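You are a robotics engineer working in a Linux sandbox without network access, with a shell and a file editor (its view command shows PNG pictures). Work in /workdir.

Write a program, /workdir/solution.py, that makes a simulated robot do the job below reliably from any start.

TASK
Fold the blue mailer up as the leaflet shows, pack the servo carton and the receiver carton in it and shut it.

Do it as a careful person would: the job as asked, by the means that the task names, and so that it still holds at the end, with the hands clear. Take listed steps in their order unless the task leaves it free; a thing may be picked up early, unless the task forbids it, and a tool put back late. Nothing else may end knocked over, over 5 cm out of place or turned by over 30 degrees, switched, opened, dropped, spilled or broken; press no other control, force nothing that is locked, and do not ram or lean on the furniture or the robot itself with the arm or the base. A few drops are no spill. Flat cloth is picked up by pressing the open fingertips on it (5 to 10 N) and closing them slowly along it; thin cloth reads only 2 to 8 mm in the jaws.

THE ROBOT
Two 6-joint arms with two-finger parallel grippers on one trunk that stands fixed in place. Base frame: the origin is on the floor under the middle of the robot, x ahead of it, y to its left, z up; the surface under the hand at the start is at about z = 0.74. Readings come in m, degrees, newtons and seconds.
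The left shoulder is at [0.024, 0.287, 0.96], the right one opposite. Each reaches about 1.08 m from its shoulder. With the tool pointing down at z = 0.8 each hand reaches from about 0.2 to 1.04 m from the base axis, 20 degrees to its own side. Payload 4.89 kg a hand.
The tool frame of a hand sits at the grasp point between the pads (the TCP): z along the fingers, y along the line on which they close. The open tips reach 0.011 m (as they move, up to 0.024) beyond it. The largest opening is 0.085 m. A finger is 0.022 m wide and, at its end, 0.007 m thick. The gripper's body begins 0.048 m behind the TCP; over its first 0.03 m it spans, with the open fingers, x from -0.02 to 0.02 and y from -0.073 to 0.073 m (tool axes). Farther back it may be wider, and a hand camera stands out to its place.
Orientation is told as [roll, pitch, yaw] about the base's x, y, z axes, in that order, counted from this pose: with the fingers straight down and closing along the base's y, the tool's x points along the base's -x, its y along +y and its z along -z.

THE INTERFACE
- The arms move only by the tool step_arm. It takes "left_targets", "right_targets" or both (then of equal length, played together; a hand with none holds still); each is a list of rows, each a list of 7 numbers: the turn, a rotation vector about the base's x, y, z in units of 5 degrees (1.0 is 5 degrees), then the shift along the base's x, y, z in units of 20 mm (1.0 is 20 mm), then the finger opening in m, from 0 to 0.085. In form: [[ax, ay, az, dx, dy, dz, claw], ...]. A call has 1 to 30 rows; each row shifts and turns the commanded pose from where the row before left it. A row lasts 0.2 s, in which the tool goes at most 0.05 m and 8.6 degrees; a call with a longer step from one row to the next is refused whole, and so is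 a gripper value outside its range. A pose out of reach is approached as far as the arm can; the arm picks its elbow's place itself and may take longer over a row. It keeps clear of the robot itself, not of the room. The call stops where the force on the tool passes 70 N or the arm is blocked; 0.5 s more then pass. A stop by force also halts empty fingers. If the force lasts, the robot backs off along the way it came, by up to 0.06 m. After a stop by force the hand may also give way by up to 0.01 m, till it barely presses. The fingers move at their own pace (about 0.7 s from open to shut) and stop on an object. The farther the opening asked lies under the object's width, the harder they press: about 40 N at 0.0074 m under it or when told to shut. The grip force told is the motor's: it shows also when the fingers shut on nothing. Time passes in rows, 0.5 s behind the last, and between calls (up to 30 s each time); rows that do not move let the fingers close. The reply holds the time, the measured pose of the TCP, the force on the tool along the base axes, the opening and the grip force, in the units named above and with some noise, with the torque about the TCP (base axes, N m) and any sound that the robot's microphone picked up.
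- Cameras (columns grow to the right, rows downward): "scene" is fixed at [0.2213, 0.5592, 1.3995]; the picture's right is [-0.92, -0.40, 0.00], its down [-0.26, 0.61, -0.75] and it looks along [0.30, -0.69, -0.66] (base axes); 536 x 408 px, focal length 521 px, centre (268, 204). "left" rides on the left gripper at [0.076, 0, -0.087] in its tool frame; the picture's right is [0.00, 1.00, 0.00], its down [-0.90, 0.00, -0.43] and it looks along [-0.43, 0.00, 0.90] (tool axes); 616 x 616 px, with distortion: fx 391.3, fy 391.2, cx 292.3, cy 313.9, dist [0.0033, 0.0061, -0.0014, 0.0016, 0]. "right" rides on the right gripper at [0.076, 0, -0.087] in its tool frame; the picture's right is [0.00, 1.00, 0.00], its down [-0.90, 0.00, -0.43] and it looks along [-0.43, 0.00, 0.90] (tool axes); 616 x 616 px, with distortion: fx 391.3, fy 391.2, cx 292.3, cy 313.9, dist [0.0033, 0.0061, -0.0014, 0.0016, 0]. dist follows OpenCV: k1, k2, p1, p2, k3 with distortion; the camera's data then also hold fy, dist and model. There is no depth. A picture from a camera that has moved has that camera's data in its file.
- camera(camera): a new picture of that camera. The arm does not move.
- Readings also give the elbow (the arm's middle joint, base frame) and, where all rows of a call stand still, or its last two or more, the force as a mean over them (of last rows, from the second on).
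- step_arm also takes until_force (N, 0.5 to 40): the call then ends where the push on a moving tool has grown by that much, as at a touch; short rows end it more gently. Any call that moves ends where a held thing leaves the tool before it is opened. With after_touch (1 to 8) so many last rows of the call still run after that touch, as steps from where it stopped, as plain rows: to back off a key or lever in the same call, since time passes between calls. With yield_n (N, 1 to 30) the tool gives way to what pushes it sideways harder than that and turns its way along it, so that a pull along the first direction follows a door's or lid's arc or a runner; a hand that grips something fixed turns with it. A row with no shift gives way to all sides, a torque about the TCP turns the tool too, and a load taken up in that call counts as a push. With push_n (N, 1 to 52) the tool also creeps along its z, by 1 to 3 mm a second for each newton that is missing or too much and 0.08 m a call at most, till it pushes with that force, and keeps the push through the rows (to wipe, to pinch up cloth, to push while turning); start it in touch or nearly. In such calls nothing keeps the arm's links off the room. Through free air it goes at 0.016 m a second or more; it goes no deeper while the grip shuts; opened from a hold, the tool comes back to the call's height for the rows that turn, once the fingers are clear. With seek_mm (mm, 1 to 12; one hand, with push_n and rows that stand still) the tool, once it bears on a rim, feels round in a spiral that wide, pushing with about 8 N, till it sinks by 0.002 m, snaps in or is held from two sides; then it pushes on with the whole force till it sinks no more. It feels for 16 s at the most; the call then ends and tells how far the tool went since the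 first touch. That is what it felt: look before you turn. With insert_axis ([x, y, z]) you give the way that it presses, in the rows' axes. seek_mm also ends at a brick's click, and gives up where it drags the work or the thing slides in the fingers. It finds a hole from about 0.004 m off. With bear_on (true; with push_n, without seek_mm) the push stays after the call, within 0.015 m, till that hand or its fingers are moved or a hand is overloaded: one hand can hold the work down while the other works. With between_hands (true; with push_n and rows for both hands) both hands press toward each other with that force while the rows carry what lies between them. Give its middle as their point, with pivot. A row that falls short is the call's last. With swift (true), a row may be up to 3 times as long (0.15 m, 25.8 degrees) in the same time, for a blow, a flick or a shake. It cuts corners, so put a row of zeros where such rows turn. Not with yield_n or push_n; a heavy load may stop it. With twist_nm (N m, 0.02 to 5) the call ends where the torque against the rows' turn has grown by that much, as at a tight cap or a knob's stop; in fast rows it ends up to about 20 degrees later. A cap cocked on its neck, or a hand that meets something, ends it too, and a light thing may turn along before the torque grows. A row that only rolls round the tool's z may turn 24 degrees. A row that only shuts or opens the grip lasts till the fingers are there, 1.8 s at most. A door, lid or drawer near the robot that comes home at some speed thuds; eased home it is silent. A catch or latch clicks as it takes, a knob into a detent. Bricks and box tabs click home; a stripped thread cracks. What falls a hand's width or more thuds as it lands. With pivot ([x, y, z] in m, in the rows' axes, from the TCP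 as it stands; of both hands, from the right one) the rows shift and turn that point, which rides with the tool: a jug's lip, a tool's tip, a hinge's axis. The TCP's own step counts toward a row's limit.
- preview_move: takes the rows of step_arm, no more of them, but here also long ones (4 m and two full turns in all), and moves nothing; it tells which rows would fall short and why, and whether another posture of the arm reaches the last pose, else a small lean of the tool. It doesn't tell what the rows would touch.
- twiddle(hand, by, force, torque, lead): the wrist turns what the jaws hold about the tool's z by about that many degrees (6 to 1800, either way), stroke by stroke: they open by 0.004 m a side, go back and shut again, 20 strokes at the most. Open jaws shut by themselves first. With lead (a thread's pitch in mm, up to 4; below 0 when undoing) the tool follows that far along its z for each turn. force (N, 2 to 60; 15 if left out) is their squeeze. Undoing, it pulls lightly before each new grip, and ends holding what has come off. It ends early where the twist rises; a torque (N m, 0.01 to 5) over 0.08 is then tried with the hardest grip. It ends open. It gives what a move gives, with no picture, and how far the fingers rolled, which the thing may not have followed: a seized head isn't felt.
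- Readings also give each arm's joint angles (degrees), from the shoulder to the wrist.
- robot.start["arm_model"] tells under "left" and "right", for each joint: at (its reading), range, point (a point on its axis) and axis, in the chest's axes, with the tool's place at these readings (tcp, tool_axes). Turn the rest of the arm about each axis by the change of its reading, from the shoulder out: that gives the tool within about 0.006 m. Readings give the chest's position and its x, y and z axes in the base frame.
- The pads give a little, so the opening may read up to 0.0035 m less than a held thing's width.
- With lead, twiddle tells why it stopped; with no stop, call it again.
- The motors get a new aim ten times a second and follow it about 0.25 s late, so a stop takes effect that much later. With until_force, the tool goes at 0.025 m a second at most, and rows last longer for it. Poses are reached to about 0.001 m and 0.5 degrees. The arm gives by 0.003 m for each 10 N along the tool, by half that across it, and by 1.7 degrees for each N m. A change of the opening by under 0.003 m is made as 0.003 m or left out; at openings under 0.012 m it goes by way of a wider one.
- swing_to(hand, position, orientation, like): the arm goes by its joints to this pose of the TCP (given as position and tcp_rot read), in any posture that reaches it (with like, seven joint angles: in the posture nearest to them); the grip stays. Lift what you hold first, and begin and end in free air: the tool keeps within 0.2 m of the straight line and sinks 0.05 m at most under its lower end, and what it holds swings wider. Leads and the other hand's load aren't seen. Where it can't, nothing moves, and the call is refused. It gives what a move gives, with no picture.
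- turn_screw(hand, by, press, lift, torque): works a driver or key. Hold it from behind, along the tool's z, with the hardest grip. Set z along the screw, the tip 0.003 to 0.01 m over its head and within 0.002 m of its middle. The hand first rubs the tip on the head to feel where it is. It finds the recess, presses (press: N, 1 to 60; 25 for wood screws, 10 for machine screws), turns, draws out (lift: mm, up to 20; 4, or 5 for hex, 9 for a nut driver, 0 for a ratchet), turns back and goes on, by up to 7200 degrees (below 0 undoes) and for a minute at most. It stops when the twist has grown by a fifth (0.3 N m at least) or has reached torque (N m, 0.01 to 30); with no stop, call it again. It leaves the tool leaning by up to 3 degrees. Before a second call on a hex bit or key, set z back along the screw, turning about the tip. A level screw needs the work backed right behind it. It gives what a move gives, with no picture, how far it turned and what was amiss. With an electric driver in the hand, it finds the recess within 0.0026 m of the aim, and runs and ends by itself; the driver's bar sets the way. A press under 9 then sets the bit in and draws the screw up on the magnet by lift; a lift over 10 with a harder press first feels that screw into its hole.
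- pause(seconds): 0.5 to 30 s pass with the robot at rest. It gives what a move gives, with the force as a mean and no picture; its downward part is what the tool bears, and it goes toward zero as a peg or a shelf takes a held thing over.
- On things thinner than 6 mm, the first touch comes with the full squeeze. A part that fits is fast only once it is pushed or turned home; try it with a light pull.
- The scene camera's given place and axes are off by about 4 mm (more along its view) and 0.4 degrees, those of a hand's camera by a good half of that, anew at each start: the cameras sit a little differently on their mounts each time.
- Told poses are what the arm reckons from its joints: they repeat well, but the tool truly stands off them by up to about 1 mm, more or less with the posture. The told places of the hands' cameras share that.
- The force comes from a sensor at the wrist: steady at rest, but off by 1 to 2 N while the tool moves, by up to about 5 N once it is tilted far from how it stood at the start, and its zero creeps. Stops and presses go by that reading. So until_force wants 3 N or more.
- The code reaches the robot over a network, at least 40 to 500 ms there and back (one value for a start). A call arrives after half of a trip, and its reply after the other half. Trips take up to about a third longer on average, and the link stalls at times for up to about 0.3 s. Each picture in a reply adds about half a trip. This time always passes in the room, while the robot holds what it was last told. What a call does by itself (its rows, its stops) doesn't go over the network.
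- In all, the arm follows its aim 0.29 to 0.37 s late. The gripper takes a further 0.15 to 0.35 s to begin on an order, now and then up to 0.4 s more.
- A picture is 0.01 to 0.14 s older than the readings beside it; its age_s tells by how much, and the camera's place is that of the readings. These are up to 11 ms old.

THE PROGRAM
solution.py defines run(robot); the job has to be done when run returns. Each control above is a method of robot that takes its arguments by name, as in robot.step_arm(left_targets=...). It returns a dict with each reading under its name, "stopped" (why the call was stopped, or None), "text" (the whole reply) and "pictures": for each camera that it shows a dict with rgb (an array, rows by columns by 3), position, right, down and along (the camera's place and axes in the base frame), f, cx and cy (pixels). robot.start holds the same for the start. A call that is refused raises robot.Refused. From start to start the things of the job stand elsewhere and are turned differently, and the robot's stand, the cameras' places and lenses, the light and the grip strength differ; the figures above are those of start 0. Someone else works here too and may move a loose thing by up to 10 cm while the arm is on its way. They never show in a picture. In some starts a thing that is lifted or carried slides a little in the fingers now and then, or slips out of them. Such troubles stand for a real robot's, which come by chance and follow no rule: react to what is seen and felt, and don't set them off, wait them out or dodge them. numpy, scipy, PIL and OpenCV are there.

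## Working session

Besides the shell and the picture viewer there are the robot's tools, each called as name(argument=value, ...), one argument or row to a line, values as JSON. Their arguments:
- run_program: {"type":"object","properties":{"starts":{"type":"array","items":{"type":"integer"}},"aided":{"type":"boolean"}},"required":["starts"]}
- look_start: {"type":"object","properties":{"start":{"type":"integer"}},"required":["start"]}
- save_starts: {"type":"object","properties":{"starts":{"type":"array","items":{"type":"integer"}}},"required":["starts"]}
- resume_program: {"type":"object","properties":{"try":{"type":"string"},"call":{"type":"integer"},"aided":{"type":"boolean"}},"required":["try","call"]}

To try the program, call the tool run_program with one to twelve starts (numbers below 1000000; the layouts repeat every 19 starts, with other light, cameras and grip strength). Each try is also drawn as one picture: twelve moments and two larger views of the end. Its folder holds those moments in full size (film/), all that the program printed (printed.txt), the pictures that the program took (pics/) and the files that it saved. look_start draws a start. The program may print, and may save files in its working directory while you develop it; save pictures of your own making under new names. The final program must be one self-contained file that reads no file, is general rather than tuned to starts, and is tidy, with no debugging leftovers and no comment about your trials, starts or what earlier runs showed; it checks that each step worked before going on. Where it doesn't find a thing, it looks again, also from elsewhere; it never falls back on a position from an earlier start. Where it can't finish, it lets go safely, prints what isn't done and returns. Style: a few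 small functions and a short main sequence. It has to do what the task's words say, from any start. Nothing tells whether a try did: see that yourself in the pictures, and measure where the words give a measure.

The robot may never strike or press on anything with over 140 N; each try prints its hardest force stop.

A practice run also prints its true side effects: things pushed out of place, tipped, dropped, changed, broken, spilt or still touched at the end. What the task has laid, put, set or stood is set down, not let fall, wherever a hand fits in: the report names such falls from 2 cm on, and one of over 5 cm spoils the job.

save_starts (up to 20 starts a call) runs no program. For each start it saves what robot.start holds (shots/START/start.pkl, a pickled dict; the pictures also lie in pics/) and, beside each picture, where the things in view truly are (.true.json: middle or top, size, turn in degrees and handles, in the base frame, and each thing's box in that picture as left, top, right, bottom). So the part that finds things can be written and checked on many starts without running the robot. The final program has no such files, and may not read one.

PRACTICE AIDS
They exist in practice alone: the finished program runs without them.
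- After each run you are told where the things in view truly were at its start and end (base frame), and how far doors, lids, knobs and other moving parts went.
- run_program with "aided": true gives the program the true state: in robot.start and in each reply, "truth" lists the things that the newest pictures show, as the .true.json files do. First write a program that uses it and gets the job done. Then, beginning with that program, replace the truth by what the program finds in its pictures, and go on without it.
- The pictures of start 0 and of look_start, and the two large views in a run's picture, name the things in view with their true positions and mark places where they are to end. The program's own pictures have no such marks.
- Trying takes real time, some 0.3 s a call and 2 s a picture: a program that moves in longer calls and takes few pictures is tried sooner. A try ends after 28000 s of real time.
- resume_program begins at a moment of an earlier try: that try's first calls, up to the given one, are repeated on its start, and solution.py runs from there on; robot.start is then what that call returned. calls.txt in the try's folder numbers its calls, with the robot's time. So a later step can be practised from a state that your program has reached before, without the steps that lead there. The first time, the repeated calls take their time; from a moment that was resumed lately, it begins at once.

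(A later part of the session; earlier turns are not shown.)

```bash
cd /workdir; wc -l dev/main.py; sed -n 1,420p dev/main.py
```

```text
1104 dev/main.py
"""Folds the blue mailer from its flat blank, packs the two cartons and shuts it.

Lengths are in mm, angles in degrees, forces in N.  The bench frame has its origin
on the table top, x to the robot's right, y away from the robot and z up.  Paths are
written in the frame of the thing worked on; the mailer's y points toward its lid.
"""
import re
from contextlib import suppress

import cv2
import numpy as np
from scipy.spatial.transform import Rotation

X, Y, Z = np.eye(3)
BENCH = np.stack([-Y, X, Z], 1)            # the bench's axes in the robot's base frame
TABLE_TOP = 740 * Z
SIDE = {"left": -1, "right": 1}
OTHER = {"left": "right", "right": "left"}
OPEN = 85
LOOKOUT = np.array([170, -90, 320])        # from the mailer's middle to a hand that looks at it
CARTONS = {"servo carton": ("yellow", (58, 36, 18)), "receiver carton": ("red", (52, 34, 17))}


class Trouble(Exception):
    """A step did not go as planned."""


# ---------------------------------------------------------------- geometry

def vec(*values):
    return np.array(values, float)


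def unit(v):
    return v / np.linalg.norm(v)


def sin(angle):
    return np.sin(np.radians(angle))


def cos(angle):
    return np.cos(np.radians(angle))


def wrap(angle):
    return (angle + 180) % 360 - 180


def turn(axis, angle):
    return Rotation.from_rotvec(axis * angle, degrees=True).as_matrix()


def turn_between(before, after):
    return Rotation.from_matrix(after @ before.T).as_rotvec(degrees=True)


def span(first, last, step=4):
    return np.linspace(first, last, int(np.ceil(abs(last - first) / step)) + 1)


def pointing(way, camera):
    """Tool axes with the fingers along `way` and the hand's camera toward `camera`."""
    z = unit(way)
    x = unit(camera - z * (camera @ z))
    return np.stack([x, np.cross(z, x), z], 1)


def leaning(toward, tilt, camera=-Y):
    """Tool axes with the fingers down and the wrist tilted toward a level direction."""
    return pointing(-Z * cos(tilt) - unit(toward) * sin(tilt), camera)


def upright(camera=-Y):
    return pointing(-Z, camera)


def tip_length(opening):
    """How far the fingertips reach beyond the TCP."""
    return np.sqrt(57.5 ** 2 - (opening / 2 - 5.5) ** 2) - 33


def tip_bulge(axes, way):
    """How far the shut fingertips stand out from their middle along `way`."""
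    return max(way @ axes @ vec(x, y * half, -back) for x in (-11, 11) for y in (-1, 1)
               for half, back in ((6.5, 0), (12.5, 6)))


# ---------------------------------------------------------------- models of the things

def mailer_panels():
    """name: (panel it hangs on, way out from its crease, place of the crease, flat outline)."""
    def mirrored(*points):
        return [(s * x, y) for x, y in points for s in (-1, 1)]

    panels = {
        "base": (None, Y, 0, mirrored((98.2, -56.5), (98.2, 56.5))),
        "front": ("base", -Y, 56.5, mirrored((95, -56.5), (95, -119))),
        "back": ("base", Y, 56.5, mirrored((95, 56.5), (95, 119.3))),
        "lid": ("back", Y, 119.3, mirrored((87, 119.3), (87, 229.1))),
        "tuck": ("lid", Y, 229.1, mirrored((82, 229.1), (82, 268), (79.6, 277), (73, 283.6), (64, 286))),
    }
    ear = [(95, 58), (146.5, 58), (146.5, 101), (122, 116), (95, 117.5)]
    wing = [(87, 122), (100, 125), (110, 131), (120, 140), (130, 153), (140, 168), (140, 203), (87, 222)]
    for side, s in SIDE.items():
        for name, parent, crease, outline in (
                ("front ear", "front", 95, [(x, -y) for x, y in ear]),
                ("back ear", "back", 95, ear),
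                ("wing", "lid", 87, wing),
                ("outer", "base", 98.2, [(x, y) for x in (98.2, 161.3) for y in (-56.5, 56.5)]),
                ("top", side + " outer", 161.3, [(x, y) for x in (161.3, 168) for y in (-54, 54)]),
                ("inner", side + " top", 168, [(168, -53), (168, 53), (228, -50), (228, 50)])):
            panels[f"{side} {name}"] = (parent, s * X, crease, [(s * x, y) for x, y in outline])
    return panels


PANELS = mailer_panels()


def middle(thing):
    return vec(thing["x"], thing["y"], 0)


def mailer_solids(mailer):
    """Both faces of each panel in the bench frame; `mailer` holds x, y, yaw and fold angles."""
    placed, solids = {None: (turn(Z, mailer["yaw"]), middle(mailer))}, []
    for name, (parent, out, crease, outline) in PANELS.items():
        axes, origin = placed[parent]
        fold, hinge = turn(np.cross(out, Z), mailer.get(name, 0)), out * crease + 1.5 * Z
        axes, origin = placed[name] = axes @ fold, origin + axes @ (hinge - fold @ hinge)
        solids.append(np.array([[(x, y, z) for x, y in outline] for z in (0, 3)]) @ axes.T + origin)
    return solids


def carton_solids(carton):
    corners = np.array([[(x, y, z) for x in (-0.5, 0.5) for y in (-0.5, 0.5) for z in (0, 1)]])
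    return [corners * carton["size"] @ turn(Z, carton["yaw"]).T + middle(carton)]


# ---------------------------------------------------------------- seeing

class View:
    """A hand camera's picture, sorted by colour, with the camera's place in the bench frame."""

    def __init__(self, picture, mount_error):
        self.picture, self.mount_error = picture, mount_error
        self.place = BENCH.T @ (1000 * np.array(picture["position"]) - TABLE_TOP)
        self.axes = BENCH.T @ np.stack([picture[k] for k in ("right", "down", "along")], 1)
        rgb = cv2.GaussianBlur(np.asarray(picture["rgb"], np.float32), (0, 0), 0.7) + 4
        red, green, blue = np.log(rgb).transpose(2, 0, 1)
        self.warmth = warmth = red - blue
        self.colour = {"blue": cv2.dilate(np.uint8(warmth < -0.1), cv2.getStructuringElement(cv2.MORPH_CROSS, (3, 3))) > 0,
                       "yellow": (green - blue > 1.1) & (red - green < 0.5), "red": red - green > 0.6}
        tan = (warmth > 0.25) & (warmth < 1) & (red > 4.4)
        usual = np.median(warmth[tan]) if tan.any() else 0.45
        self.colour["table"] = (warmth > usual - 0.12) & (warmth < 1) & (red > 4.2)

    def pixels(self, points):
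        """Where points of the bench frame show in the picture."""
        place = self.place + self.axes @ self.mount_error[:3]
        seen = (points - place) @ self.axes @ turn(self.mount_error[3:], 0.1)
        x, y = (seen[..., i] / np.maximum(seen[..., 2], 20) for i in (0, 1))
        x, y = np.clip(x, -3, 3), np.clip(y, -3, 3)
        k1, k2, p1, p2, _ = self.picture["dist"]
        r = np.minimum(x * x + y * y, 2)
        gain = 1 + k1 * r + k2 * r * r
        u = x * gain + 2 * p1 * x * y + p2 * (r + 2 * x * x)
        v = y * gain + 2 * p2 * x * y + p1 * (r + 2 * y * y)
        return np.stack([self.picture["f"] * u + self.picture["cx"],
                         self.picture["fy"] * v + self.picture["cy"]], -1)

    def sample(self, image, points):
        """An image's values where a grid of points shows."""
        return cv2.remap(np.float32(image), np.float32(self.pixels(points)), None, cv2.INTER_LINEAR)

    def expect(self, shape):
        """Sets the silhouette to match; what is neither it nor bare table may hide it."""
        self.shape = seamless(np.uint8(shape)).astype(np.float32)
        self.known = seamless(np.uint8(shape | self.colour["table"])).astype(np.float32)

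    def mismatch(self, solids, shrink):
        """The blurred difference between the silhouette of the solids' near faces and the one seen."""
        drawn = np.zeros(self.shape.shape, np.uint8)
        for faces in solids:
            near = faces[np.linalg.norm(faces[:, 0] - self.place, axis=1).argmin()]
            cv2.fillConvexPoly(drawn, cv2.convexHull(np.int32(16 * self.pixels(near))), 255, cv2.LINE_AA, 4)
        difference = (seamless(drawn) * np.float32(1 / 255) - self.shape) * self.known
        small = cv2.resize(difference, None, fx=1 / shrink, fy=1 / shrink, interpolation=cv2.INTER_AREA)
        return cv2.GaussianBlur(small, (0, 0), 1).ravel()


def seamless(mask):
    return cv2.morphologyEx(mask, cv2.MORPH_CLOSE, np.ones((7, 7), np.uint8))


def minimise(residual, values, step, rounds=8):
    """Damped Gauss-Newton; returns the best values found and their squared residual."""
    error = residual(values)
    for _ in range(rounds):
        slopes = np.stack([(residual(values + d) - error) / step for d in step * np.eye(len(values))], 1)
        curvature, gradient = slopes.T @ slopes, slopes.T @ error
        change = -np.linalg.solve(curvature + 0.01 / step ** 2 * np.eye(len(values)), gradient)
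        change /= max(1, np.abs(change).max() / (8 * step))
        for share in (2, 1, 0.4):
            tried = residual(values + share * change)
            if tried @ tried < error @ error:
                values, error = values + share * change, tried
                break
        else:
            break
    return values, float(error @ error)


def fit(views, solids, thing, folds=()):
    """Moves a model and the named folds until its silhouette matches; returns (cost, thing)."""
    for shrink, free in ((14, ()), (7, folds), (4, folds)):
        names = ("x", "y", "yaw", *free)

        def residual(values):
            model = solids({**thing, **dict(zip(names, values))})
            return np.concatenate([view.mismatch(model, shrink) for view in views])

        values, cost = minimise(residual, np.array([thing.get(n, 0.0) for n in names]), shrink / 7)
        thing = {**thing, **dict(zip(names, values))}
    return cost, thing


def agreement(views, solids):
    """The share of a model's unhidden silhouette that shows in the expected colour."""
    errors = np.concatenate([view.mismatch(solids, 2) for view in views])
    matched = sum(view.shape.sum() for view in views) / 4 + errors.clip(None, 0).sum()
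    return matched / (matched + errors.clip(0).sum() + 10)


def ear_angle(views, mailer, ear):
    """The angle at which an ear's pale cut edge shows against the blue; 0 if at none."""
    def contrast(angle):
        outer, inner = mailer_solids({**mailer, ear: angle})[list(PANELS).index(ear)]
        corners = (outer + inner) / 2
        edge = np.vstack([np.linspace(corners[2], corners[3], 12), np.linspace(corners[3], corners[4], 12)[:6]])
        lines = np.array([edge + k * (inner[0] - outer[0]) for k in (-1.7, 0, 1.7)])
        warmth = np.array([view.sample(view.warmth, lines).mean(1) for view in views])
        return np.mean(warmth[:, 1] - warmth[:, ::2].max(1))

    best, angle = max((contrast(angle), angle) for angle in range(30, 130, 2))
    return angle if best > 0.13 else 0


CELL = 5
GRID = np.stack(np.meshgrid(np.arange(-700, 700, CELL), np.arange(150, 1050, CELL), [0.0]), -1)[:, :, 0]


def top_map(views, colour, height=0):
    return np.any([view.sample(view.colour[colour], GRID + height * Z) > 0.5 for view in views], 0).astype(np.uint8)


def biggest_patch(mask):
    count, labels, stats, _ = cv2.connectedComponentsWithStats(mask)
    return labels == 1 + np.argmax(stats[1:, cv2.CC_STAT_AREA]) if count > 1 else mask > 0


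def grown(mask, by):
    return cv2.distanceTransform(np.uint8(mask == 0), cv2.DIST_L2, 5) * CELL <= by


def find_blank(views):
    """The flat blank's pose, by trying its outline in every turn over the blue seen from above."""
    blue = biggest_patch(top_map(views, "blue")).astype(np.float32)
    scene = np.pad(blue - top_map(views, "table"), 60)
    best = (-np.inf,)
    for yaw in range(-180, 180, 5):
        outline = np.zeros((121, 121), np.float32)
        for solid in mailer_solids({"x": 60 * CELL, "y": 60 * CELL, "yaw": yaw}):
            cv2.fillConvexPoly(outline, cv2.convexHull(np.int32(solid[0, :, :2] / CELL + 0.5)), 1)
        _, score, _, (column, row) = cv2.minMaxLoc(cv2.matchTemplate(scene, outline, cv2.TM_CCORR))
        best = max(best, (score / outline.sum(), *GRID[row, column, :2], yaw))
    return dict(zip(("x", "y", "yaw"), best[1:])) if best[0] > 0.6 else None


def spot_carton(views, name):
    """The rough place of a carton, or None."""
    patch = biggest_patch(grown(top_map(views, CARTONS[name][0], 12), 10).astype(np.uint8))
    return GRID[patch].mean(0) if patch.sum() * CELL ** 2 > 2200 else None


def measure_carton(view, name):
    """The pose and size of a carton that shows whole in a near view, or None."""
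    colour, (length, width, height) = CARTONS[name]
    spot = spot_carton([view], name)
    if spot is None:
        return None
    near = biggest_patch(cv2.dilate(view.colour[colour].astype(np.uint8), np.ones((15, 15), np.uint8)))
    shape = np.zeros(near.shape, np.uint8)
    cv2.fillConvexPoly(shape, cv2.convexHull(cv2.findNonZero(np.uint8(near & view.colour[colour]))), 1)
    view.expect(shape > 0)
    view.known = np.maximum(view.known, view.colour["blue"])
    guesses = [{"x": spot[0], "y": spot[1], "yaw": yaw, "size": size} for yaw in (-60, 0, 60)
               for size in ((width, length, height), (height, length, width), (height, width, length))]
    _, carton = min((fit([view], carton_solids, guess) for guess in guesses), key=lambda f: f[0])
    carton["yaw"] = wrap(2 * carton["yaw"]) / 2
    return carton if agreement([view], carton_solids(carton)) > 0.8 else None


# ---------------------------------------------------------------- the robot

class Cell:
    """The two hands, and what is known of the bench.  A pose is (TCP, axes, opening)."""

    def __init__(self, robot):
        self.robot, self.reading = robot, robot.start
        self.aim = {hand: self.measured(hand, OPEN) for hand in SIDE}
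        self.mount_error = {hand: np.zeros(6) for hand in SIDE}
        self.origin, self.axes = np.zeros(3), np.eye(3)
        self.mailer, self.cartons, self.clicks = None, {}, 0
        self.free_table = self.near_edge = self.far_edge = None

    def work_on(self, thing):
        self.origin, self.axes = middle(thing), turn(Z, thing["yaw"])

    def measured(self, hand, opening):
        axes = Rotation.from_euler("xyz", self.reading[hand + "_tcp_rot"], degrees=True).as_matrix()
        place = 1000 * np.array(self.reading[hand + "_position"]) - TABLE_TOP
        return BENCH.T @ place, BENCH.T @ axes @ np.diag([-1, 1, -1]), opening

    def force(self, hand):
        return self.axes.T @ BENCH.T @ self.reading[hand + "_ft_force"]

    def opening(self, hand):
        return 1000 * self.reading[hand + "_opening"]

    def pose(self, tip, axes, opening=0, tip_at=None):
        """The pose that puts the middle of the fingertips, as at opening `tip_at`, at `tip`."""
        axes = self.axes @ axes
        length = tip_length(opening if tip_at is None else tip_at)
        return self.origin + self.axes @ tip - axes[:, 2] * length, axes, opening

    def tip(self, hand):
        """The commanded place of the fingertips and the tool's axes, in the working frame."""
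        place, axes, opening = self.aim[hand]
        return self.axes.T @ (place + axes[:, 2] * tip_length(opening) - self.origin), self.axes.T @ axes

    def view(self, hand):
        return View(self.robot.camera(camera=hand)["pictures"][hand], self.mount_error[hand])

    def pause(self, seconds):
        self.reading = self.robot.pause(seconds=seconds)

    def send(self, tracks, **options):
        """Plays one call's worth of poses."""
        rows = {}
        for hand, track in tracks.items():
            rows[hand + "_targets"] = [
                [float(v) for v in (*BENCH @ turn_between(a[1], b[1]) / 5, *BENCH @ (b[0] - a[0]) / 20,
                                    b[2] / 1000)] for a, b in zip([self.aim[hand]] + track, track)]
        self.reading = self.robot.step_arm(**rows, **options)
        self.aim.update({hand: track[-1] for hand, track in tracks.items()})
        self.clicks += "click" in self.reading["text"]

    def tracks(self, paths, speed):
        """Cuts lists of poses into rows of at most `speed` and 7 degrees, the hands in step."""
        tracks = {hand: [self.aim[hand]] for hand in paths}
        for i in range(max(map(len, paths.values()))):
            legs = {hand: (tracks[hand][-1], path[min(i, len(path) - 1)]) for hand, path in paths.items()}
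            rows = max(1, *(int(np.ceil(max(np.linalg.norm(b[0] - a[0]) / speed,
                                            np.linalg.norm(turn_between(a[1], b[1])) / 7)))
                            for a, b in legs.values()))
            for hand, (a, b) in legs.items():
                tracks[hand] += [(a[0] + (b[0] - a[0]) * t, turn(turn_between(a[1], b[1]), t) @ a[1], b[2])
                                 for t in np.arange(1, rows + 1) / rows]
        return {hand: track[1:] for hand, track in tracks.items()}

    def move(self, paths, speed=30, resumes=3, **options):
        """Takes hands through lists of poses; True if the touch asked for ended the move.

        Any stop relaxes both hands.  When it was only card sliding out of the fingers, or a
        jolt to the hand that holds still, both take up their aims again and the move goes on.
        """
        tracks = self.tracks(paths, speed)
        while any(tracks.values()):
            self.send({hand: track[:30] for hand, track in tracks.items()}, **options)
            text, played = self.reading["text"], 30
            if self.reading["stopped"] or "out of reach" in text:
                wanted = self.aim
                self.aim = {hand: self.measured(hand, wanted[hand][2]) for hand in SIDE}
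                stop = re.search(r"stopped in row (\d+)(.*)", text)
                harmless = stop and ("left the tool" in stop[2]
                                     or any(f"({hand} hand)" in stop[2] for hand in SIDE if hand not in paths))
                if stop and not harmless and "until_force" in options:
                    return True
                if not (harmless and resumes):
                    raise Trouble(self.reading["stopped"] or "a pose is out of reach")
                played, resumes = int(stop[1]), resumes - 1
                wanted.update({hand: track[:played][-1] for hand, track in tracks.items()})
                self.move({hand: [pose] for hand, pose in wanted.items()}, 5, resumes)
            tracks = {hand: track[played:] for hand, track in tracks.items()}
        return False

    def follow(self, hand, poses, speed=30, **options):
        return self.move({hand: poses}, speed, **options)

    def go(self, hand, tips, axes=None, opening=None, speed=30, **options):
        axes = self.tip(hand)[1] if axes is None else axes
        opening = self.aim[hand][2] if opening is None else opening
        return self.follow(hand, [self.pose(tip, axes, opening) for tip in tips], speed, **options)

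    def shift(self, hand, by, speed=30, **options):
        return self.go(hand, [self.tip(hand)[0] + by] * 2, speed=speed, **options)

    def jaws(self, hand, opening):
        self.follow(hand, [(*self.aim[hand][:2], opening)] * 2)


def press(cell, hand, way, force, zero, stiffness, stride, steps=10):
    """Steps along `way` until the hand pushes with `force`; True if it does."""
    for _ in range(steps):
        missing = force + (cell.force(hand) - zero) @ way
        if abs(missing) < max(1.3, 0.1 * force):
            return True
        cell.shift(hand, way * np.clip(missing / stiffness, -stride, stride))
    return False
```

```bash
cd /workdir; sed -n 420,1200p dev/main.py
```

```text
    return False


def gripping(cell, hand):
    return cell.reading[hand + "_finger_force"] > 1.5 and cell.opening(hand) > 1.5


def hold_down(cell, hand, x, y, axes, force=35):
    """Pins the card to the table with the shut fingertips."""
    cell.go(hand, [vec(x, y, 110), vec(x, y, 80), vec(x, y, 80)], axes, 0)
    if cell.go(hand, [vec(x, y, 14)] * 2, speed=5, until_force=10):
        raise Trouble("something is in the way of the holding hand")
    zero = cell.force(hand)
    cell.go(hand, [vec(x, y, -6)] * 2, speed=5)
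    if not press(cell, hand, -Z, force, zero, 2.6, 10, steps=4):
        raise Trouble("no firm hold on the card")


def beside(cell, hand, offset, axes, opening):
    """A pose on the hand's own side of the mailer, square to the bench."""
    tip = middle(cell.mailer) + offset * vec(SIDE[hand], 1, 1)
    return tip - axes[:, 2] * tip_length(opening), axes, opening


def stand_by(cell, hand):
    return beside(cell, hand, vec(280, -20, 220), upright(), cell.aim[hand][2])


def withdraw(cell, hands=SIDE):
    """Lifts the hands straight off the work and takes them to its sides."""
    paths = {}
    for hand in hands:
        place, axes, opening = cell.aim[hand]
        rise = max(0, 150 - cell.tip(hand)[0][2])
        paths[hand] = [(place + rise * Z, axes, opening), stand_by(cell, hand)]
    cell.move(paths, speed=40)


def let_go(cell):
    """Sets down what a hand carries, opens it and takes both hands away."""
    for hand in SIDE:
        if gripping(cell, hand):
            if cell.opening(hand) > 15:
                cell.shift(hand, -cell.tip(hand)[0][2] * Z, speed=4, until_force=4)
            cell.jaws(hand, min(OPEN, cell.opening(hand) + 15))
    withdraw(cell)


def attempt(cell, action, worked, tries=4):
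    """Does an action again and again until the check `worked` passes."""
    reason = "it does not look as it should"
    for _ in range(tries):
        try:
            action()
        except Trouble as trouble:
            reason = trouble
            let_go(cell)
        if worked():
            return
    raise Trouble(reason)


def mailer_views(cell, hands, offset):
    cell.move({hand: [beside(cell, hand, offset, leaning(SIDE[hand] * X, 27), OPEN)] * 3 for hand in hands}, 40)
    views = [cell.view(hand) for hand in hands]
    for view in views:
        view.expect(view.colour["blue"])
    return views


def look(cell, hands=SIDE, expected=None):
    """Measures the mailer anew, trying it as it was and as expected; returns the views."""
    expected = expected or {}
    hoped = {**cell.mailer, **expected}
    ears = [name for name in expected if name.endswith("ear")]
    folds = [name for name in PANELS if name in expected and name not in ears
             or name in ("front", "back") and hoped.get(name, 0) > 20]
    guesses = [hoped] + [cell.mailer] * bool(expected)
    withdraw(cell, hands)
    for offset in (LOOKOUT, vec(230, -60, 420), vec(130, 0, 430)):
        views = mailer_views(cell, hands, offset)
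        if offset is not LOOKOUT:
            places = [{"x": cell.mailer["x"] + x, "y": cell.mailer["y"] + y} for x in (-70, 0, 70) for y in (-70, 0, 70)]
            guesses = [{**guess, **place} for guess in (cell.mailer, hoped)
                       for place in places + [find_blank(views) or {}]]
        _, found = min((fit(views, mailer_solids, guess, folds) for guess in guesses), key=lambda f: f[0])
        if agreement(views, mailer_solids(found)) > 0.85:
            break
    else:
        raise Trouble("the mailer is not to be seen")
    cell.move({hand: [stand_by(cell, hand)] for hand in hands}, speed=40)
    cell.mailer = {**found, "yaw": wrap(found["yaw"]), **{ear: ear_angle(views, found, ear) for ear in ears}}
    cell.work_on(found)
    return views


def look_while_held(cell, hand):
    """Makes sure with one camera that the mailer stayed in place under the other hand."""
    before = cell.mailer
    look(cell, [hand])
    moved = np.linalg.norm(middle(cell.mailer) - middle(before)) + 2 * abs(wrap(cell.mailer["yaw"] - before["yaw"]))
    if moved > 25:
        raise Trouble("the mailer has moved")
    if moved < 5:
        cell.mailer = before
        cell.work_on(before)


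def fold(cell, action, goal, tolerance=12):
    """Does a folding action until a look shows the mailer at the angles of `goal`."""
    def worked():
        look(cell, expected=goal)
        return all(abs(cell.mailer[name] - goal[name]) < tolerance for name in goal)

    attempt(cell, action, worked)


# ---------------------------------------------------------------- the bench

def survey(cell):
    """Finds the blank, the cartons and the free table from high above."""
    views = []
    for x, y in ((250, 400), (250, 650), (120, 520), (400, 520)):
        cell.move({hand: [cell.pose(vec(s * x, y, 430), upright(), OPEN)] * 3 for hand, s in SIDE.items()}, 40)
        views += [cell.view(hand) for hand in SIDE]
        cell.mailer = find_blank(views)
        cell.cartons = {name: spot_carton(views, name) for name in CARTONS}
        if len(views) > 2 and cell.mailer and all(spot is not None for spot in cell.cartons.values()):
            break
    else:
        raise Trouble("the blank or a carton is not to be seen")
    covered = grown(biggest_patch(top_map(views, "blue")), 15)
    table = biggest_patch(cv2.morphologyEx(top_map(views, "table"), cv2.MORPH_OPEN, np.ones((3, 3), np.uint8)))
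    cell.near_edge = GRID[np.argmax(table.sum(1) * CELL > 300), 0, 1]
    for spot in cell.cartons.values():
        covered |= np.linalg.norm(GRID - spot, axis=2) < 60
    cell.free_table = ~grown(~grown(table | covered, 10), 10) & (GRID[..., 1] >= cell.near_edge)
    ahead = ~cell.free_table & (np.abs(GRID[..., 0]) < 200) & (GRID[..., 1] > cell.near_edge + 150)
    cell.far_edge = GRID[ahead, 1].min(initial=1000)


def calibrate(cell):
    """Finds how each camera sits on its mount, from views of the flat blank; True if they agree."""
    views = []
    for hand, s in SIDE.items():
        cell.move({h: [beside(cell, h, vec(330, 0, 350), upright(), OPEN)] for h in SIDE}, speed=40)
        for offset, axes in ((LOOKOUT, leaning(s * X, 27)), (280 * Z, upright(s * X)), (280 * Z, upright(-s * X))):
            cell.follow(hand, [beside(cell, hand, offset, a, OPEN) for a in (upright(), axes, axes, axes)], 40)
            views.append(cell.view(hand))
            views[-1].expect(views[-1].colour["blue"])
    cell.move({h: [beside(cell, h, vec(330, 0, 350), upright(), OPEN)] for h in SIDE}, speed=40)
    _, blank = fit(views, mailer_solids, cell.mailer)
    values = np.r_[blank["x"], blank["y"], blank["yaw"], np.zeros(12)]
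    for shrink in (7, 3):
        def residual(values):
            cell.mount_error["left"][:], cell.mount_error["right"][:] = values[3:9], values[9:]
            cell.mailer = dict(zip(("x", "y", "yaw"), values))
            solids = mailer_solids(cell.mailer)
            return np.concatenate([view.mismatch(solids, shrink) for view in views] + [0.6 * values[3:] / shrink])

        values, _ = minimise(residual, values, 0.5)
        residual(values)
    return min(agreement([view], mailer_solids(cell.mailer)) for view in views) > 0.95


def take_stock(cell):
    attempt(cell, lambda: survey(cell), lambda: calibrate(cell), tries=3)


def work_place(cell, room):
    """Where the mailer's base is to lie, with `room` behind it."""
    return vec(0, max(cell.near_edge + 70, min(cell.far_edge - room, 560)), 0)


# ---------------------------------------------------------------- the cartons

def approach_carton(cell, name):
    """Brings the nearer hand over a carton, following it if it has moved; returns both."""
    spot = cell.cartons[name]
    hand = "right" if spot[0] > cell.mailer["x"] else "left"
    for offset in (vec(0, 10, 170), vec(0, 20, 330), vec(0, -120, 330), vec(0, 140, 330)):
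        cell.work_on({"x": spot[0], "y": spot[1], "yaw": 0})
        cell.go(hand, [offset] * 3, upright(), OPEN)
        carton = measure_carton(cell.view(hand), name)
        for _ in range(4):
            if not carton:
                break
            cell.work_on(carton)
            cell.cartons[name] = middle(carton)
            cell.go(hand, [vec(0, 0, carton["size"][2] + 55)] * 3, upright(), OPEN)
            before, carton = carton, measure_carton(cell.view(hand), name)
            if carton and np.linalg.norm(middle(carton) - middle(before)) < 10:
                carton["yaw"] = before["yaw"] + wrap(2 * (carton["yaw"] - before["yaw"])) / 2
                cell.work_on(carton)
                return hand, carton
    raise Trouble(f"the {name} is not to be seen")


def pick_carton(cell, name):
    """Takes a carton lightly by its long sides; returns the hand and the fingertips' height."""
    hand, carton = approach_carton(cell, name)
    width, _, height = carton["size"]
    grip, low = width - 2, max(4, height - 16)
    cell.follow(hand, [cell.pose(vec(0, 0, height + 12), upright(), width + 24, grip)] * 2)
    if cell.follow(hand, [cell.pose(vec(0, 0, low), upright(), width + 24, grip)], speed=5, until_force=8):
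        raise Trouble(f"a finger met the {name}")
    cell.jaws(hand, grip)
    if not gripping(cell, hand):
        raise Trouble(f"the {name} is not in the fingers")
    return hand, low


def carry_carton(cell, name, frame, route):
    """Carries a carton along `route`, given in `frame`, and sets it down at its end."""
    hand, low = pick_carton(cell, name)
    try:
        cell.shift(hand, 18 * Z, speed=9, resumes=0)
        cell.work_on(frame)
        cell.go(hand, [spot + low * Z for spot in route[:-1]] + [route[-1] + (low + 12) * Z], upright(),
                speed=18, resumes=0)
        if not gripping(cell, hand):
            raise Trouble(f"the {name} slipped out of the fingers")
        cell.go(hand, [route[-1] + (low - 2) * Z], speed=2, until_force=4)
    finally:
        cell.cartons[name] = cell.aim[hand][0] * vec(1, 1, 0)
    cell.jaws(hand, cell.opening(hand) + 7)
    cell.shift(hand, 90 * Z, speed=15)


def intrusion(cell, places):
    """How deep places lie in the room that the blank and the hands need."""
    zones = ((middle(cell.mailer), 380), (work_place(cell, 360), 440), (work_place(cell, 285), 440))
    return np.max([reach - np.linalg.norm(places - centre, axis=-1) for centre, reach in zones], 0).clip(0)


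def set_aside(cell, name):
    """Takes a carton to the nearest free place that is out of the way."""
    cost = np.linalg.norm(GRID - cell.cartons[name], axis=2) + 10 * intrusion(cell, GRID)
    cost[grown(~cell.free_table, 70) | (GRID[..., 1] > 720)] = np.inf
    for other in set(CARTONS) - {name}:
        cost[np.linalg.norm(GRID - cell.cartons[other], axis=2) < 150] = np.inf
    spot = GRID.reshape(-1, 3)[cost.argmin()]

    def carry():
        carry_carton(cell, name, {"x": spot[0], "y": spot[1], "yaw": 0}, [18 * Z, 0 * Z])

    def arrived():
        _, carton = approach_carton(cell, name)
        withdraw(cell)
        return intrusion(cell, middle(carton)) < intrusion(cell, spot) + 30

    if intrusion(cell, cell.cartons[name]) > 20:
        attempt(cell, carry, arrived)


def clear_bench(cell):
    for name in CARTONS:
        set_aside(cell, name)


def in_mailer(cell, place):
    return turn(Z, -cell.mailer["yaw"]) @ (place - middle(cell.mailer))


def pack(cell, name):
    """Lays a carton in the box, beside the other one."""
    def inside(place):
        return np.all(np.abs(in_mailer(cell, place)) < (92, 55, 1))

    def carry():
        s = np.sign(in_mailer(cell, cell.cartons[name])[0])
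        taken = [in_mailer(cell, place)[0] for place in cell.cartons.values() if inside(place)]
        x = np.clip(taken[0] - 58 * np.sign(taken[0]), -52, 52) if taken else 29 * s
        carry_carton(cell, name, cell.mailer,
                     [vec(230 * s, -3, 18), vec(190 * s, -3, 78), vec(x, -3, 78), vec(x, -3, 3)])

    def packed():
        spot = spot_carton(look(cell), name)
        if spot is not None:
            cell.cartons[name] = spot
        return spot is not None and inside(spot)

    attempt(cell, carry, packed, tries=5)


def pack_cartons(cell):
    for name in CARTONS:
        pack(cell, name)


# ---------------------------------------------------------------- front and back wall

def meet_edge(cell, hand, edge, out, axes, force):
    """Sets the open hand's outer finger on the table and draws it against a panel's edge."""
    start = edge + out * (5 - OPEN / 2)
    cell.go(hand, [start + 30 * Z, start + 8 * Z, start + 8 * Z], axes, OPEN)
    zero = cell.force(hand)
    cell.go(hand, [start + 1.6 * Z] * 2, speed=4)
    press(cell, hand, -Z, 2.5, zero, 3, 1, steps=3)
    cell.shift(hand, -5 * out, speed=3)
    press(cell, hand, -out, force, zero, 3, 3, steps=6)
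    return cell.tip(hand)[0]


def pry_path(start, out, length, angles, tighten=0):
    """The arc on which a fingertip lifts a panel by its edge."""
    radii = length - tighten * np.minimum(1, angles / 25) ** 2
    return [start + out * (r * cos(a) - length) + Z * r * sin(a) for r, a in zip(radii, angles)]


def grab_front_wall(cell):
    """Pries the front wall up and takes it between the pads; returns the hand that has it."""
    yaw = wrap(cell.mailer["yaw"])
    hand = "right" if yaw > -5 else "left"
    s = SIDE[hand] if abs(yaw) < 90 else -SIDE[hand]
    holder = OTHER[hand]
    hold_down(cell, holder, -15 * s, 5, leaning(cell.axes.T @ X * SIDE[holder], 45, cell.axes.T @ -Y), 48)
    look_while_held(cell, hand)
    axes, angle = leaning(-Y, 3, s * X), cell.mailer.get("front", 0)
    cell.go(hand, [vec(35 * s, -80, 120)], axes, OPEN)
    if angle < 20:
        for force, top in ((11, 25), (10, 60)):
            start = meet_edge(cell, hand, vec(35 * s, -119, 0), -Y, axes, force)
            cell.go(hand, pry_path(start, -Y, 62.5, span(0, top, 2)), speed=10)
            if top < 60:
                cell.shift(hand, -15 * Y, speed=5)
    else:
        cell.go(hand, [vec(35 * s, -22 - 62.5 * cos(angle), 62.5 * sin(angle) - 14)])
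    cell.go(hand, [vec(35 * s, -30, min(58, cell.tip(hand)[0][2] + 4)), vec(35 * s, -30, 32)],
            upright(s * X), speed=8)
    cell.follow(hand, [cell.pose(vec(35 * s, -56.5, 34.5), upright(s * X))] * 4, speed=8)
    withdraw(cell, [holder])
    cell.mailer["front"] = 90
    check_wall_held(cell, hand)
    return hand


def check_wall_held(cell, hand):
    if not 1.5 < cell.opening(hand) < 6:
        raise Trouble("the front wall is not in the fingers")


def drag(cell, hand, goal):
    """Slides the held mailer to `goal` and turns its lid away from the robot."""
    place, axes, _ = cell.aim[hand]
    start, yaw = middle(cell.mailer), wrap(cell.mailer["yaw"])
    path = []
    for t in span(0, 1, 0.1)[1:]:
        centre = start + (goal - start) * t
        cell.mailer.update(x=centre[0], y=centre[1], yaw=yaw * (1 - t))
        cell.mailer["y"] -= max(0, np.hstack(mailer_solids(cell.mailer))[..., 1].max() + 25 - cell.far_edge)
        swing = turn(Z, -yaw * t)
        path.append((middle(cell.mailer) + swing @ (place - start), swing @ axes, 0))
    cell.follow(hand, path, speed=15)
    cell.work_on(cell.mailer)
    check_wall_held(cell, hand)


def tip_base(cell, hand):
    """Starts the back crease by tipping the base up while the back wall is held down."""
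    holder = OTHER[hand]
    s = SIDE[holder]
    look(cell, [holder])
    hold_down(cell, holder, 55 * s, 95, leaning(vec(0.8 * s, 0.6, 0), 45, vec(-0.8 * s, -0.6, 0)))
    tip, axes = cell.tip(hand)

    def tipped(angle):
        lean = turn(-X, max(0, angle - 60))
        crease = vec(0, 56.5 - 113 * cos(angle), 1.5 + 113 * sin(angle))
        return cell.pose(crease + lean @ (tip - vec(0, -56.5, 1.5)), lean @ axes)

    cell.follow(hand, [tipped(a) for a in span(0, 88)], speed=12)
    cell.pause(5)
    cell.follow(hand, [tipped(a) for a in span(88, 50)], speed=12)
    cell.go(holder, [cell.tip(holder)[0] + vec(20 * s, 15, 25), vec(300 * s, 120, 150)])
    withdraw(cell, [holder])
    cell.follow(hand, [tipped(a) for a in span(50, 0)], speed=12)
    cell.mailer["back"] = 42


def release_front_wall(cell, hand):
    tip, axes = cell.tip(hand)
    crease = vec(0, -56.5, 1.5)
    cell.follow(hand, [cell.pose(crease + turn(X, a) @ (tip - crease), turn(X, a) @ axes) for a in span(0, 30)])
    cell.jaws(hand, 50)
    cell.shift(hand, 60 * Z)


def start_creases(cell):
    """Brings the blank square before the robot, with both long walls half way up."""
    hand = grab_front_wall(cell)
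    if cell.mailer.get("back", 0) < 25:
        drag(cell, hand, work_place(cell, 360))
        tip_base(cell, hand)
    drag(cell, hand, work_place(cell, 285))
    release_front_wall(cell, hand)


def hold_side_flap(cell):
    hold_down(cell, "left", -140, -20, leaning(-X, 45))
    look_while_held(cell, "right")


def crease_back_wall(cell, over=163):
    """Swings the back wall over by the lid's end, then bends it on close to its crease."""
    def at(angle, radius, drop=0):
        return vec(-15, 67.5, 1.5 - drop) + turn(X, angle) @ vec(0, radius, -1.5)

    def by_end(angle):
        inset = np.interp(angle, (40, 90, 165), (32, 23, 18))
        return at(angle, 228, inset) if angle < 90 else at(angle, 228 - inset)

    hold_side_flap(cell)
    first = cell.mailer["back"] - 12
    hand = "right"
    cell.go(hand, [vec(150, -50, 300), vec(150, 260, 260), by_end(first) + vec(0, 15, 50), by_end(first)],
            upright(), 0)
    cell.go(hand, [by_end(a) for a in span(first, 135, 2.5)], speed=12)
    cell.go(hand, [at(135, 50)] + [at(a, 50) for a in span(135, over, 2.5)], speed=15)
    cell.pause(6)
    cell.go(hand, [at(a, 50) for a in span(over, 135)] + [by_end(a) for a in span(135, 78)], speed=15)
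    cell.shift(hand, 70 * Z)
    cell.mailer.update({side + " back ear": -28 for side in SIDE})


def crease_front_wall(cell, over=161):
    def at(angle):
        along = turn(-X, angle) @ vec(0, -(62.5 if angle < 90 else 50), -1.5)
        return vec(-25, -67.5, 1.5) + along - 14 * Z * (angle < 90)

    hold_side_flap(cell)
    first = cell.mailer["front"] - 13
    hand = "right"
    cell.go(hand, [vec(150, -100, 250), vec(-25, -130, 130), at(first)], upright(), 0)
    cell.go(hand, [at(a) for a in span(first, over, 2.5)], speed=12)
    cell.pause(6)
    cell.go(hand, [at(a) for a in span(over, 75)], speed=12)
    cell.shift(hand, 80 * Z)
    cell.mailer.update({side + " front ear": -24 for side in SIDE})


def raise_walls(cell):
    look(cell)
    fold(cell, lambda: start_creases(cell), {"front": 50, "back": 42, "yaw": 0, "y": work_place(cell, 285)[1]}, 20)
    fold(cell, lambda: crease_back_wall(cell), {"back": 91})
    fold(cell, lambda: crease_front_wall(cell), {"front": 90})


# ---------------------------------------------------------------- ears and side walls

def hold_base(cell, hand):
    s = SIDE[hand]
    hold_down(cell, hand, 30 * s, -7, leaning(s * X, 20, s * X))
    look_while_held(cell, OTHER[hand])


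def fold_ear(cell, hand, end, over=155):
    """Sweeps an ear in over the base; `end` is 1 for the back wall's and -1 for the front wall's."""
    s = SIDE[hand]

    def at(angle, height):
        along, face = vec(s * cos(angle), -end * sin(angle), 0), vec(-s * sin(angle), -end * cos(angle), 0)
        skew = end * np.interp(angle, (0, 155), (10, -20) if end > 0 else (-3, 0))
        axes = pointing(-vec(s * sin(50), np.tan(np.radians(skew)), cos(50)), -Y)
        return cell.pose(vec(95 * s, 56.5 * end, height) + 34 * along - face * (1.5 + tip_bulge(axes, face)), axes)

    inward = [at(a, np.interp(a, (70, 155), (26, 18))) for a in span(-55, over, 8)]
    place, axes, _ = inward[0]
    cell.follow(hand, [(place + cell.axes @ d, axes, 0)
                       for d in (vec(90 * s, 10 + 20 * end, 100), vec(15 * s, 10 + 20 * end, 0), 0 * Z)])
    cell.follow(hand, inward, speed=12)
    cell.pause(5)
    cell.follow(hand, [at(a, np.interp(a, (100, 155), (14, 18))) for a in span(over, 65, 8)], speed=12)
    cell.shift(hand, vec(50 * s, 0, 60))


def fold_ears(cell):
    def both_ears(hand):
        hold_base(cell, OTHER[hand])
        fold_ear(cell, hand, 1)
        fold_ear(cell, hand, -1)

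    for hand in SIDE:
        fold(cell, lambda: both_ears(hand), {hand + " front ear": 88, hand + " back ear": 88}, 20)


def pry_side(cell, hand):
    """Lifts the side flap off the table, far enough for a finger to get under it."""
    out = SIDE[hand] * X
    axes = leaning(out, 3)
    cell.go(hand, [190 * out + 120 * Z], axes, OPEN)
    for force, tighten, top in ((7, 8, 25), (5, 12, 36)):
        start = meet_edge(cell, hand, 228 * out, out, axes, force)
        cell.go(hand, pry_path(start, out, 129.8, span(0, top, 2.5), tighten), speed=12)
        cell.pause(2)
        down = span(top, 12, 6)
        cell.go(hand, [tip + out * 0.6 * (top - a)
                       for tip, a in zip(pry_path(start, out, 129.8, down, tighten), down)], speed=12)


def roll_side(cell, hand):
    """Raises the side flap, rolls it over the ears and sets its tabs in their slots."""
    s = SIDE[hand]

    def pad_at(x, z, opening=60):
        return cell.pose(vec(s * (x + opening / 2), -3, z), upright(), opening)

    def back_at(x, z):
        return pad_at(x + 12.5, z)

    def raised(angle):
        radius, drop = np.interp(angle, (7, 30), (129, 121)), np.interp(angle, (7, 30, 60), (14, 15, 20))
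        return back_at(98.2 + radius * cos(angle) + 1.5 * sin(angle), max(3, 1.5 + radius * sin(angle) - drop))

    clicks = cell.clicks
    cell.follow(hand, [back_at(245, 30), back_at(240, 3), back_at(232, 3)])
    cell.follow(hand, [raised(a) for a in span(7, 90)]
                + [back_at(85, 100), back_at(70, 96), pad_at(70, 87), pad_at(60, 76)], speed=12)
    cell.follow(hand, [pad_at(56, 66), pad_at(56, 50, 54), pad_at(62, 34, 44), pad_at(62, 34, 44)], speed=8)
    for pose in (pad_at(72, 24, 30), pad_at(76, 21, 25), pad_at(83, 26, 18), pad_at(91, 31, 8)):
        cell.follow(hand, [pose] * 2, speed=8)
    cell.jaws(hand, 0)
    for _ in range(4):
        if cell.clicks == clicks and cell.force(hand)[2] < 25:
            cell.shift(hand, -4 * Z, speed=4)
    cell.jaws(hand, 30)


def press_side_home(cell, hand):
    """Presses on a side wall's top, so that its tabs go right through their slots."""
    top = vec(93.5 * SIDE[hand], 0, 67)
    cell.go(hand, [top + 22 * Z] * 2, upright())
    cell.go(hand, [top + 8 * Z] * 5, opening=0)
    zero = cell.force(hand)
    cell.go(hand, [top - 5 * Z] * 2, speed=4)
    if not press(cell, hand, -Z, 52, zero, 3.3, 6, steps=4):
        raise Trouble("the side wall does not bear the press")
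    cell.pause(1)
    cell.shift(hand, 40 * Z, speed=10)


def lock_sides(cell):
    def lock_side(hand):
        hold_base(cell, OTHER[hand])
        pry_side(cell, hand)
        roll_side(cell, hand)
        press_side_home(cell, hand)

    for hand in SIDE:
        fold(cell, lambda: lock_side(hand), {hand + " outer": 90, hand + " top": 81, hand + " inner": 98}, 15)


# ---------------------------------------------------------------- the lid

def hold_side_wall(cell, hand):
    axes = leaning(-Y, 30)
    spot = vec(95 * SIDE[hand], -15, 42)
    cell.follow(hand, [cell.pose(spot - axes[:, 2] * back, axes, 40, 0) for back in (110, 0, 0)])
    cell.jaws(hand, 0)
    cell.shift(hand, -3 * Z)
    look_while_held(cell, OTHER[hand])


def release_side_wall(cell, hand):
    cell.jaws(hand, 40)
    cell.shift(hand, -100 * cell.tip(hand)[1][:, 2])


def fold_tuck(cell, hand, over=82):
    """Takes the tuck flap by a corner and bends it forward."""
    s = SIDE[hand]

    def at(angle, opening=0, back=0):
        sway, bend = np.interp(angle, (0, 60), (0, 10)), turn(X, angle)
        crease = vec(0, 56.5 + 109.8 * sin(sway), 64.3 + 109.8 * cos(sway))
        axes = leaning(s * X, 45, s * X)
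        return cell.pose(crease + bend @ (vec(50 * s, 0, 22) - axes[:, 2] * back), bend @ axes, opening, 0)

    cell.follow(hand, [at(0, 60, 90), at(0, 60), at(0, 60)])
    cell.jaws(hand, 0)
    cell.follow(hand, [at(a) for a in span(0, over, 6)])
    cell.pause(6)
    cell.follow(hand, [at(a) for a in span(over, 52, 6)])
    cell.jaws(hand, 40)
    cell.follow(hand, [at(52, 40, 90)])


def fold_wing(cell, hand, over=170):
    s = SIDE[hand]

    def at(angle):
        along, face = vec(s * cos(angle), -sin(angle), 0), vec(-s * sin(angle), -cos(angle), 0)
        skew = np.interp(angle, (0, 170), (10, -25))
        axes = pointing(-vec(s * sin(65), np.tan(np.radians(skew)), cos(65)), -Y)
        return cell.pose(vec(87 * s, 56.5, 120) + 42 * along - face * (1.5 + tip_bulge(axes, face)), axes)

    place, axes, _ = at(-25)
    cell.follow(hand, [(place + cell.axes @ d, axes, 0) for d in (vec(100 * s, -40, 80), vec(50 * s, 0, 0), 0 * Z)])
    cell.follow(hand, [at(a) for a in span(-25, over, 8)], speed=12)
    cell.pause(5)
    cell.follow(hand, [at(a) for a in span(over, 70, 8)], speed=12)
    cell.shift(hand, 70 * s * X)


def fold_lid_flaps(cell):
    def with_box_held(action, hand):
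        hold_side_wall(cell, OTHER[hand])
        action(cell, hand)
        release_side_wall(cell, OTHER[hand])

    fold(cell, lambda: with_box_held(fold_tuck, "right"), {"tuck": 52}, 20)
    for hand in SIDE:
        fold(cell, lambda: with_box_held(fold_wing, hand), {hand + " wing": 93})


def back_up(cell, hand):
    """Stands the fingertips behind the back wall, so that the box cannot slide away."""
    s = SIDE[hand]
    axes = leaning(vec(s, 1, 0), 55, vec(-s, -1, 0))
    spot = vec(0, 54.5 + tip_bulge(axes, -Y), 30)
    cell.go(hand, [vec(200 * s, 0, 230), vec(160 * s, 130, 130), spot + vec(20 * s, 30, 10)], axes, 0)
    cell.go(hand, [spot] * 2, speed=8)


def close_lid(cell, hand):
    """Steers the tuck flap in behind the front wall with one finger while the other lowers the lid."""
    hinge = vec(0, 56.5, 64.3)

    def rear_finger(tip, tilt, opening=60):
        return cell.pose(tip - turn(X, tilt) @ Y * opening / 2, leaning(-Y, tilt, SIDE[hand] * X), opening)

    def on_tuck(lid, tuck, radius):
        depth = radius * sin(tuck) + 2.5
        tilt = max(0, lid - np.degrees(np.arccos(depth / 60)))
        clear = 1.5 + 7 * max(0, sin(90 + tilt - lid - tuck))
        front = hinge + turn(X, lid) @ (109.8 * Z + turn(X, tuck) @ vec(0, clear, radius))
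        return front + 60 * turn(X, tilt) @ Y, tilt

    keys = np.array([(0, 38, 36), (0, 55, 36), (5, 75, 38), (10, 92, 41), (25, 100, 42),
                     (40, 108, 41), (52, 115, 39), (60, 117, 37), (68, 113, 33), (74, 108, 24)], float)
    keys[:, 0] = np.maximum(keys[:, 0], min(cell.mailer.get("lid", 0), 48))
    place, axes, opening = rear_finger(*on_tuck(*keys[0]))
    cell.follow(hand, [(place + cell.axes @ d, axes, opening) for d in (vec(0, -50, 80), 30 * Z, 0 * Z)])
    cell.follow(hand, [rear_finger(*on_tuck(*(a + (b - a) * t))) for a, b in zip(keys, keys[1:])
                       for t in span(0, 1, 0.25)[1:]], speed=12)
    tip, tilt = on_tuck(*keys[-1])
    cell.follow(hand, [rear_finger(hinge + turn(X, np.interp(t, (0, 1, 2), (0, 6, 20.5))) @ (tip - hinge),
                                   tilt * max(0, 1 - t), min(OPEN, 60 + 25 * t))
                       for t in span(0, 2, 0.2) for _ in range(2)])
    cell.pause(5)
    cell.shift(hand, 40 * Z, speed=5)


def shut(cell):
    def close():
        back_up(cell, "left")
        close_lid(cell, "right")
        cell.shift("left", vec(-30, 30, 20))

    fold(cell, close, {"lid": 90, "tuck": 90})


# ---------------------------------------------------------------- the job

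STEPS = {"finding the blank and the cartons": take_stock,
         "making room": clear_bench,
         "raising the front and back wall": raise_walls,
         "folding the ears in": fold_ears,
         "locking the side walls": lock_sides,
         "packing the cartons": pack_cartons,
         "folding the lid's flaps": fold_lid_flaps,
         "shutting the lid": shut}


def run(robot):
    cell, to_do = Cell(robot), list(STEPS)
    try:
        for name, step in STEPS.items():
            step(cell)
            to_do.remove(name)
        print("The mailer is folded, packed and shut.")
    except (Trouble, robot.Refused) as trouble:
        print(f"Stopped: {trouble}. Not done: {'; '.join(to_do)}.")
        with suppress(Trouble, robot.Refused):
            let_go(cell)
```

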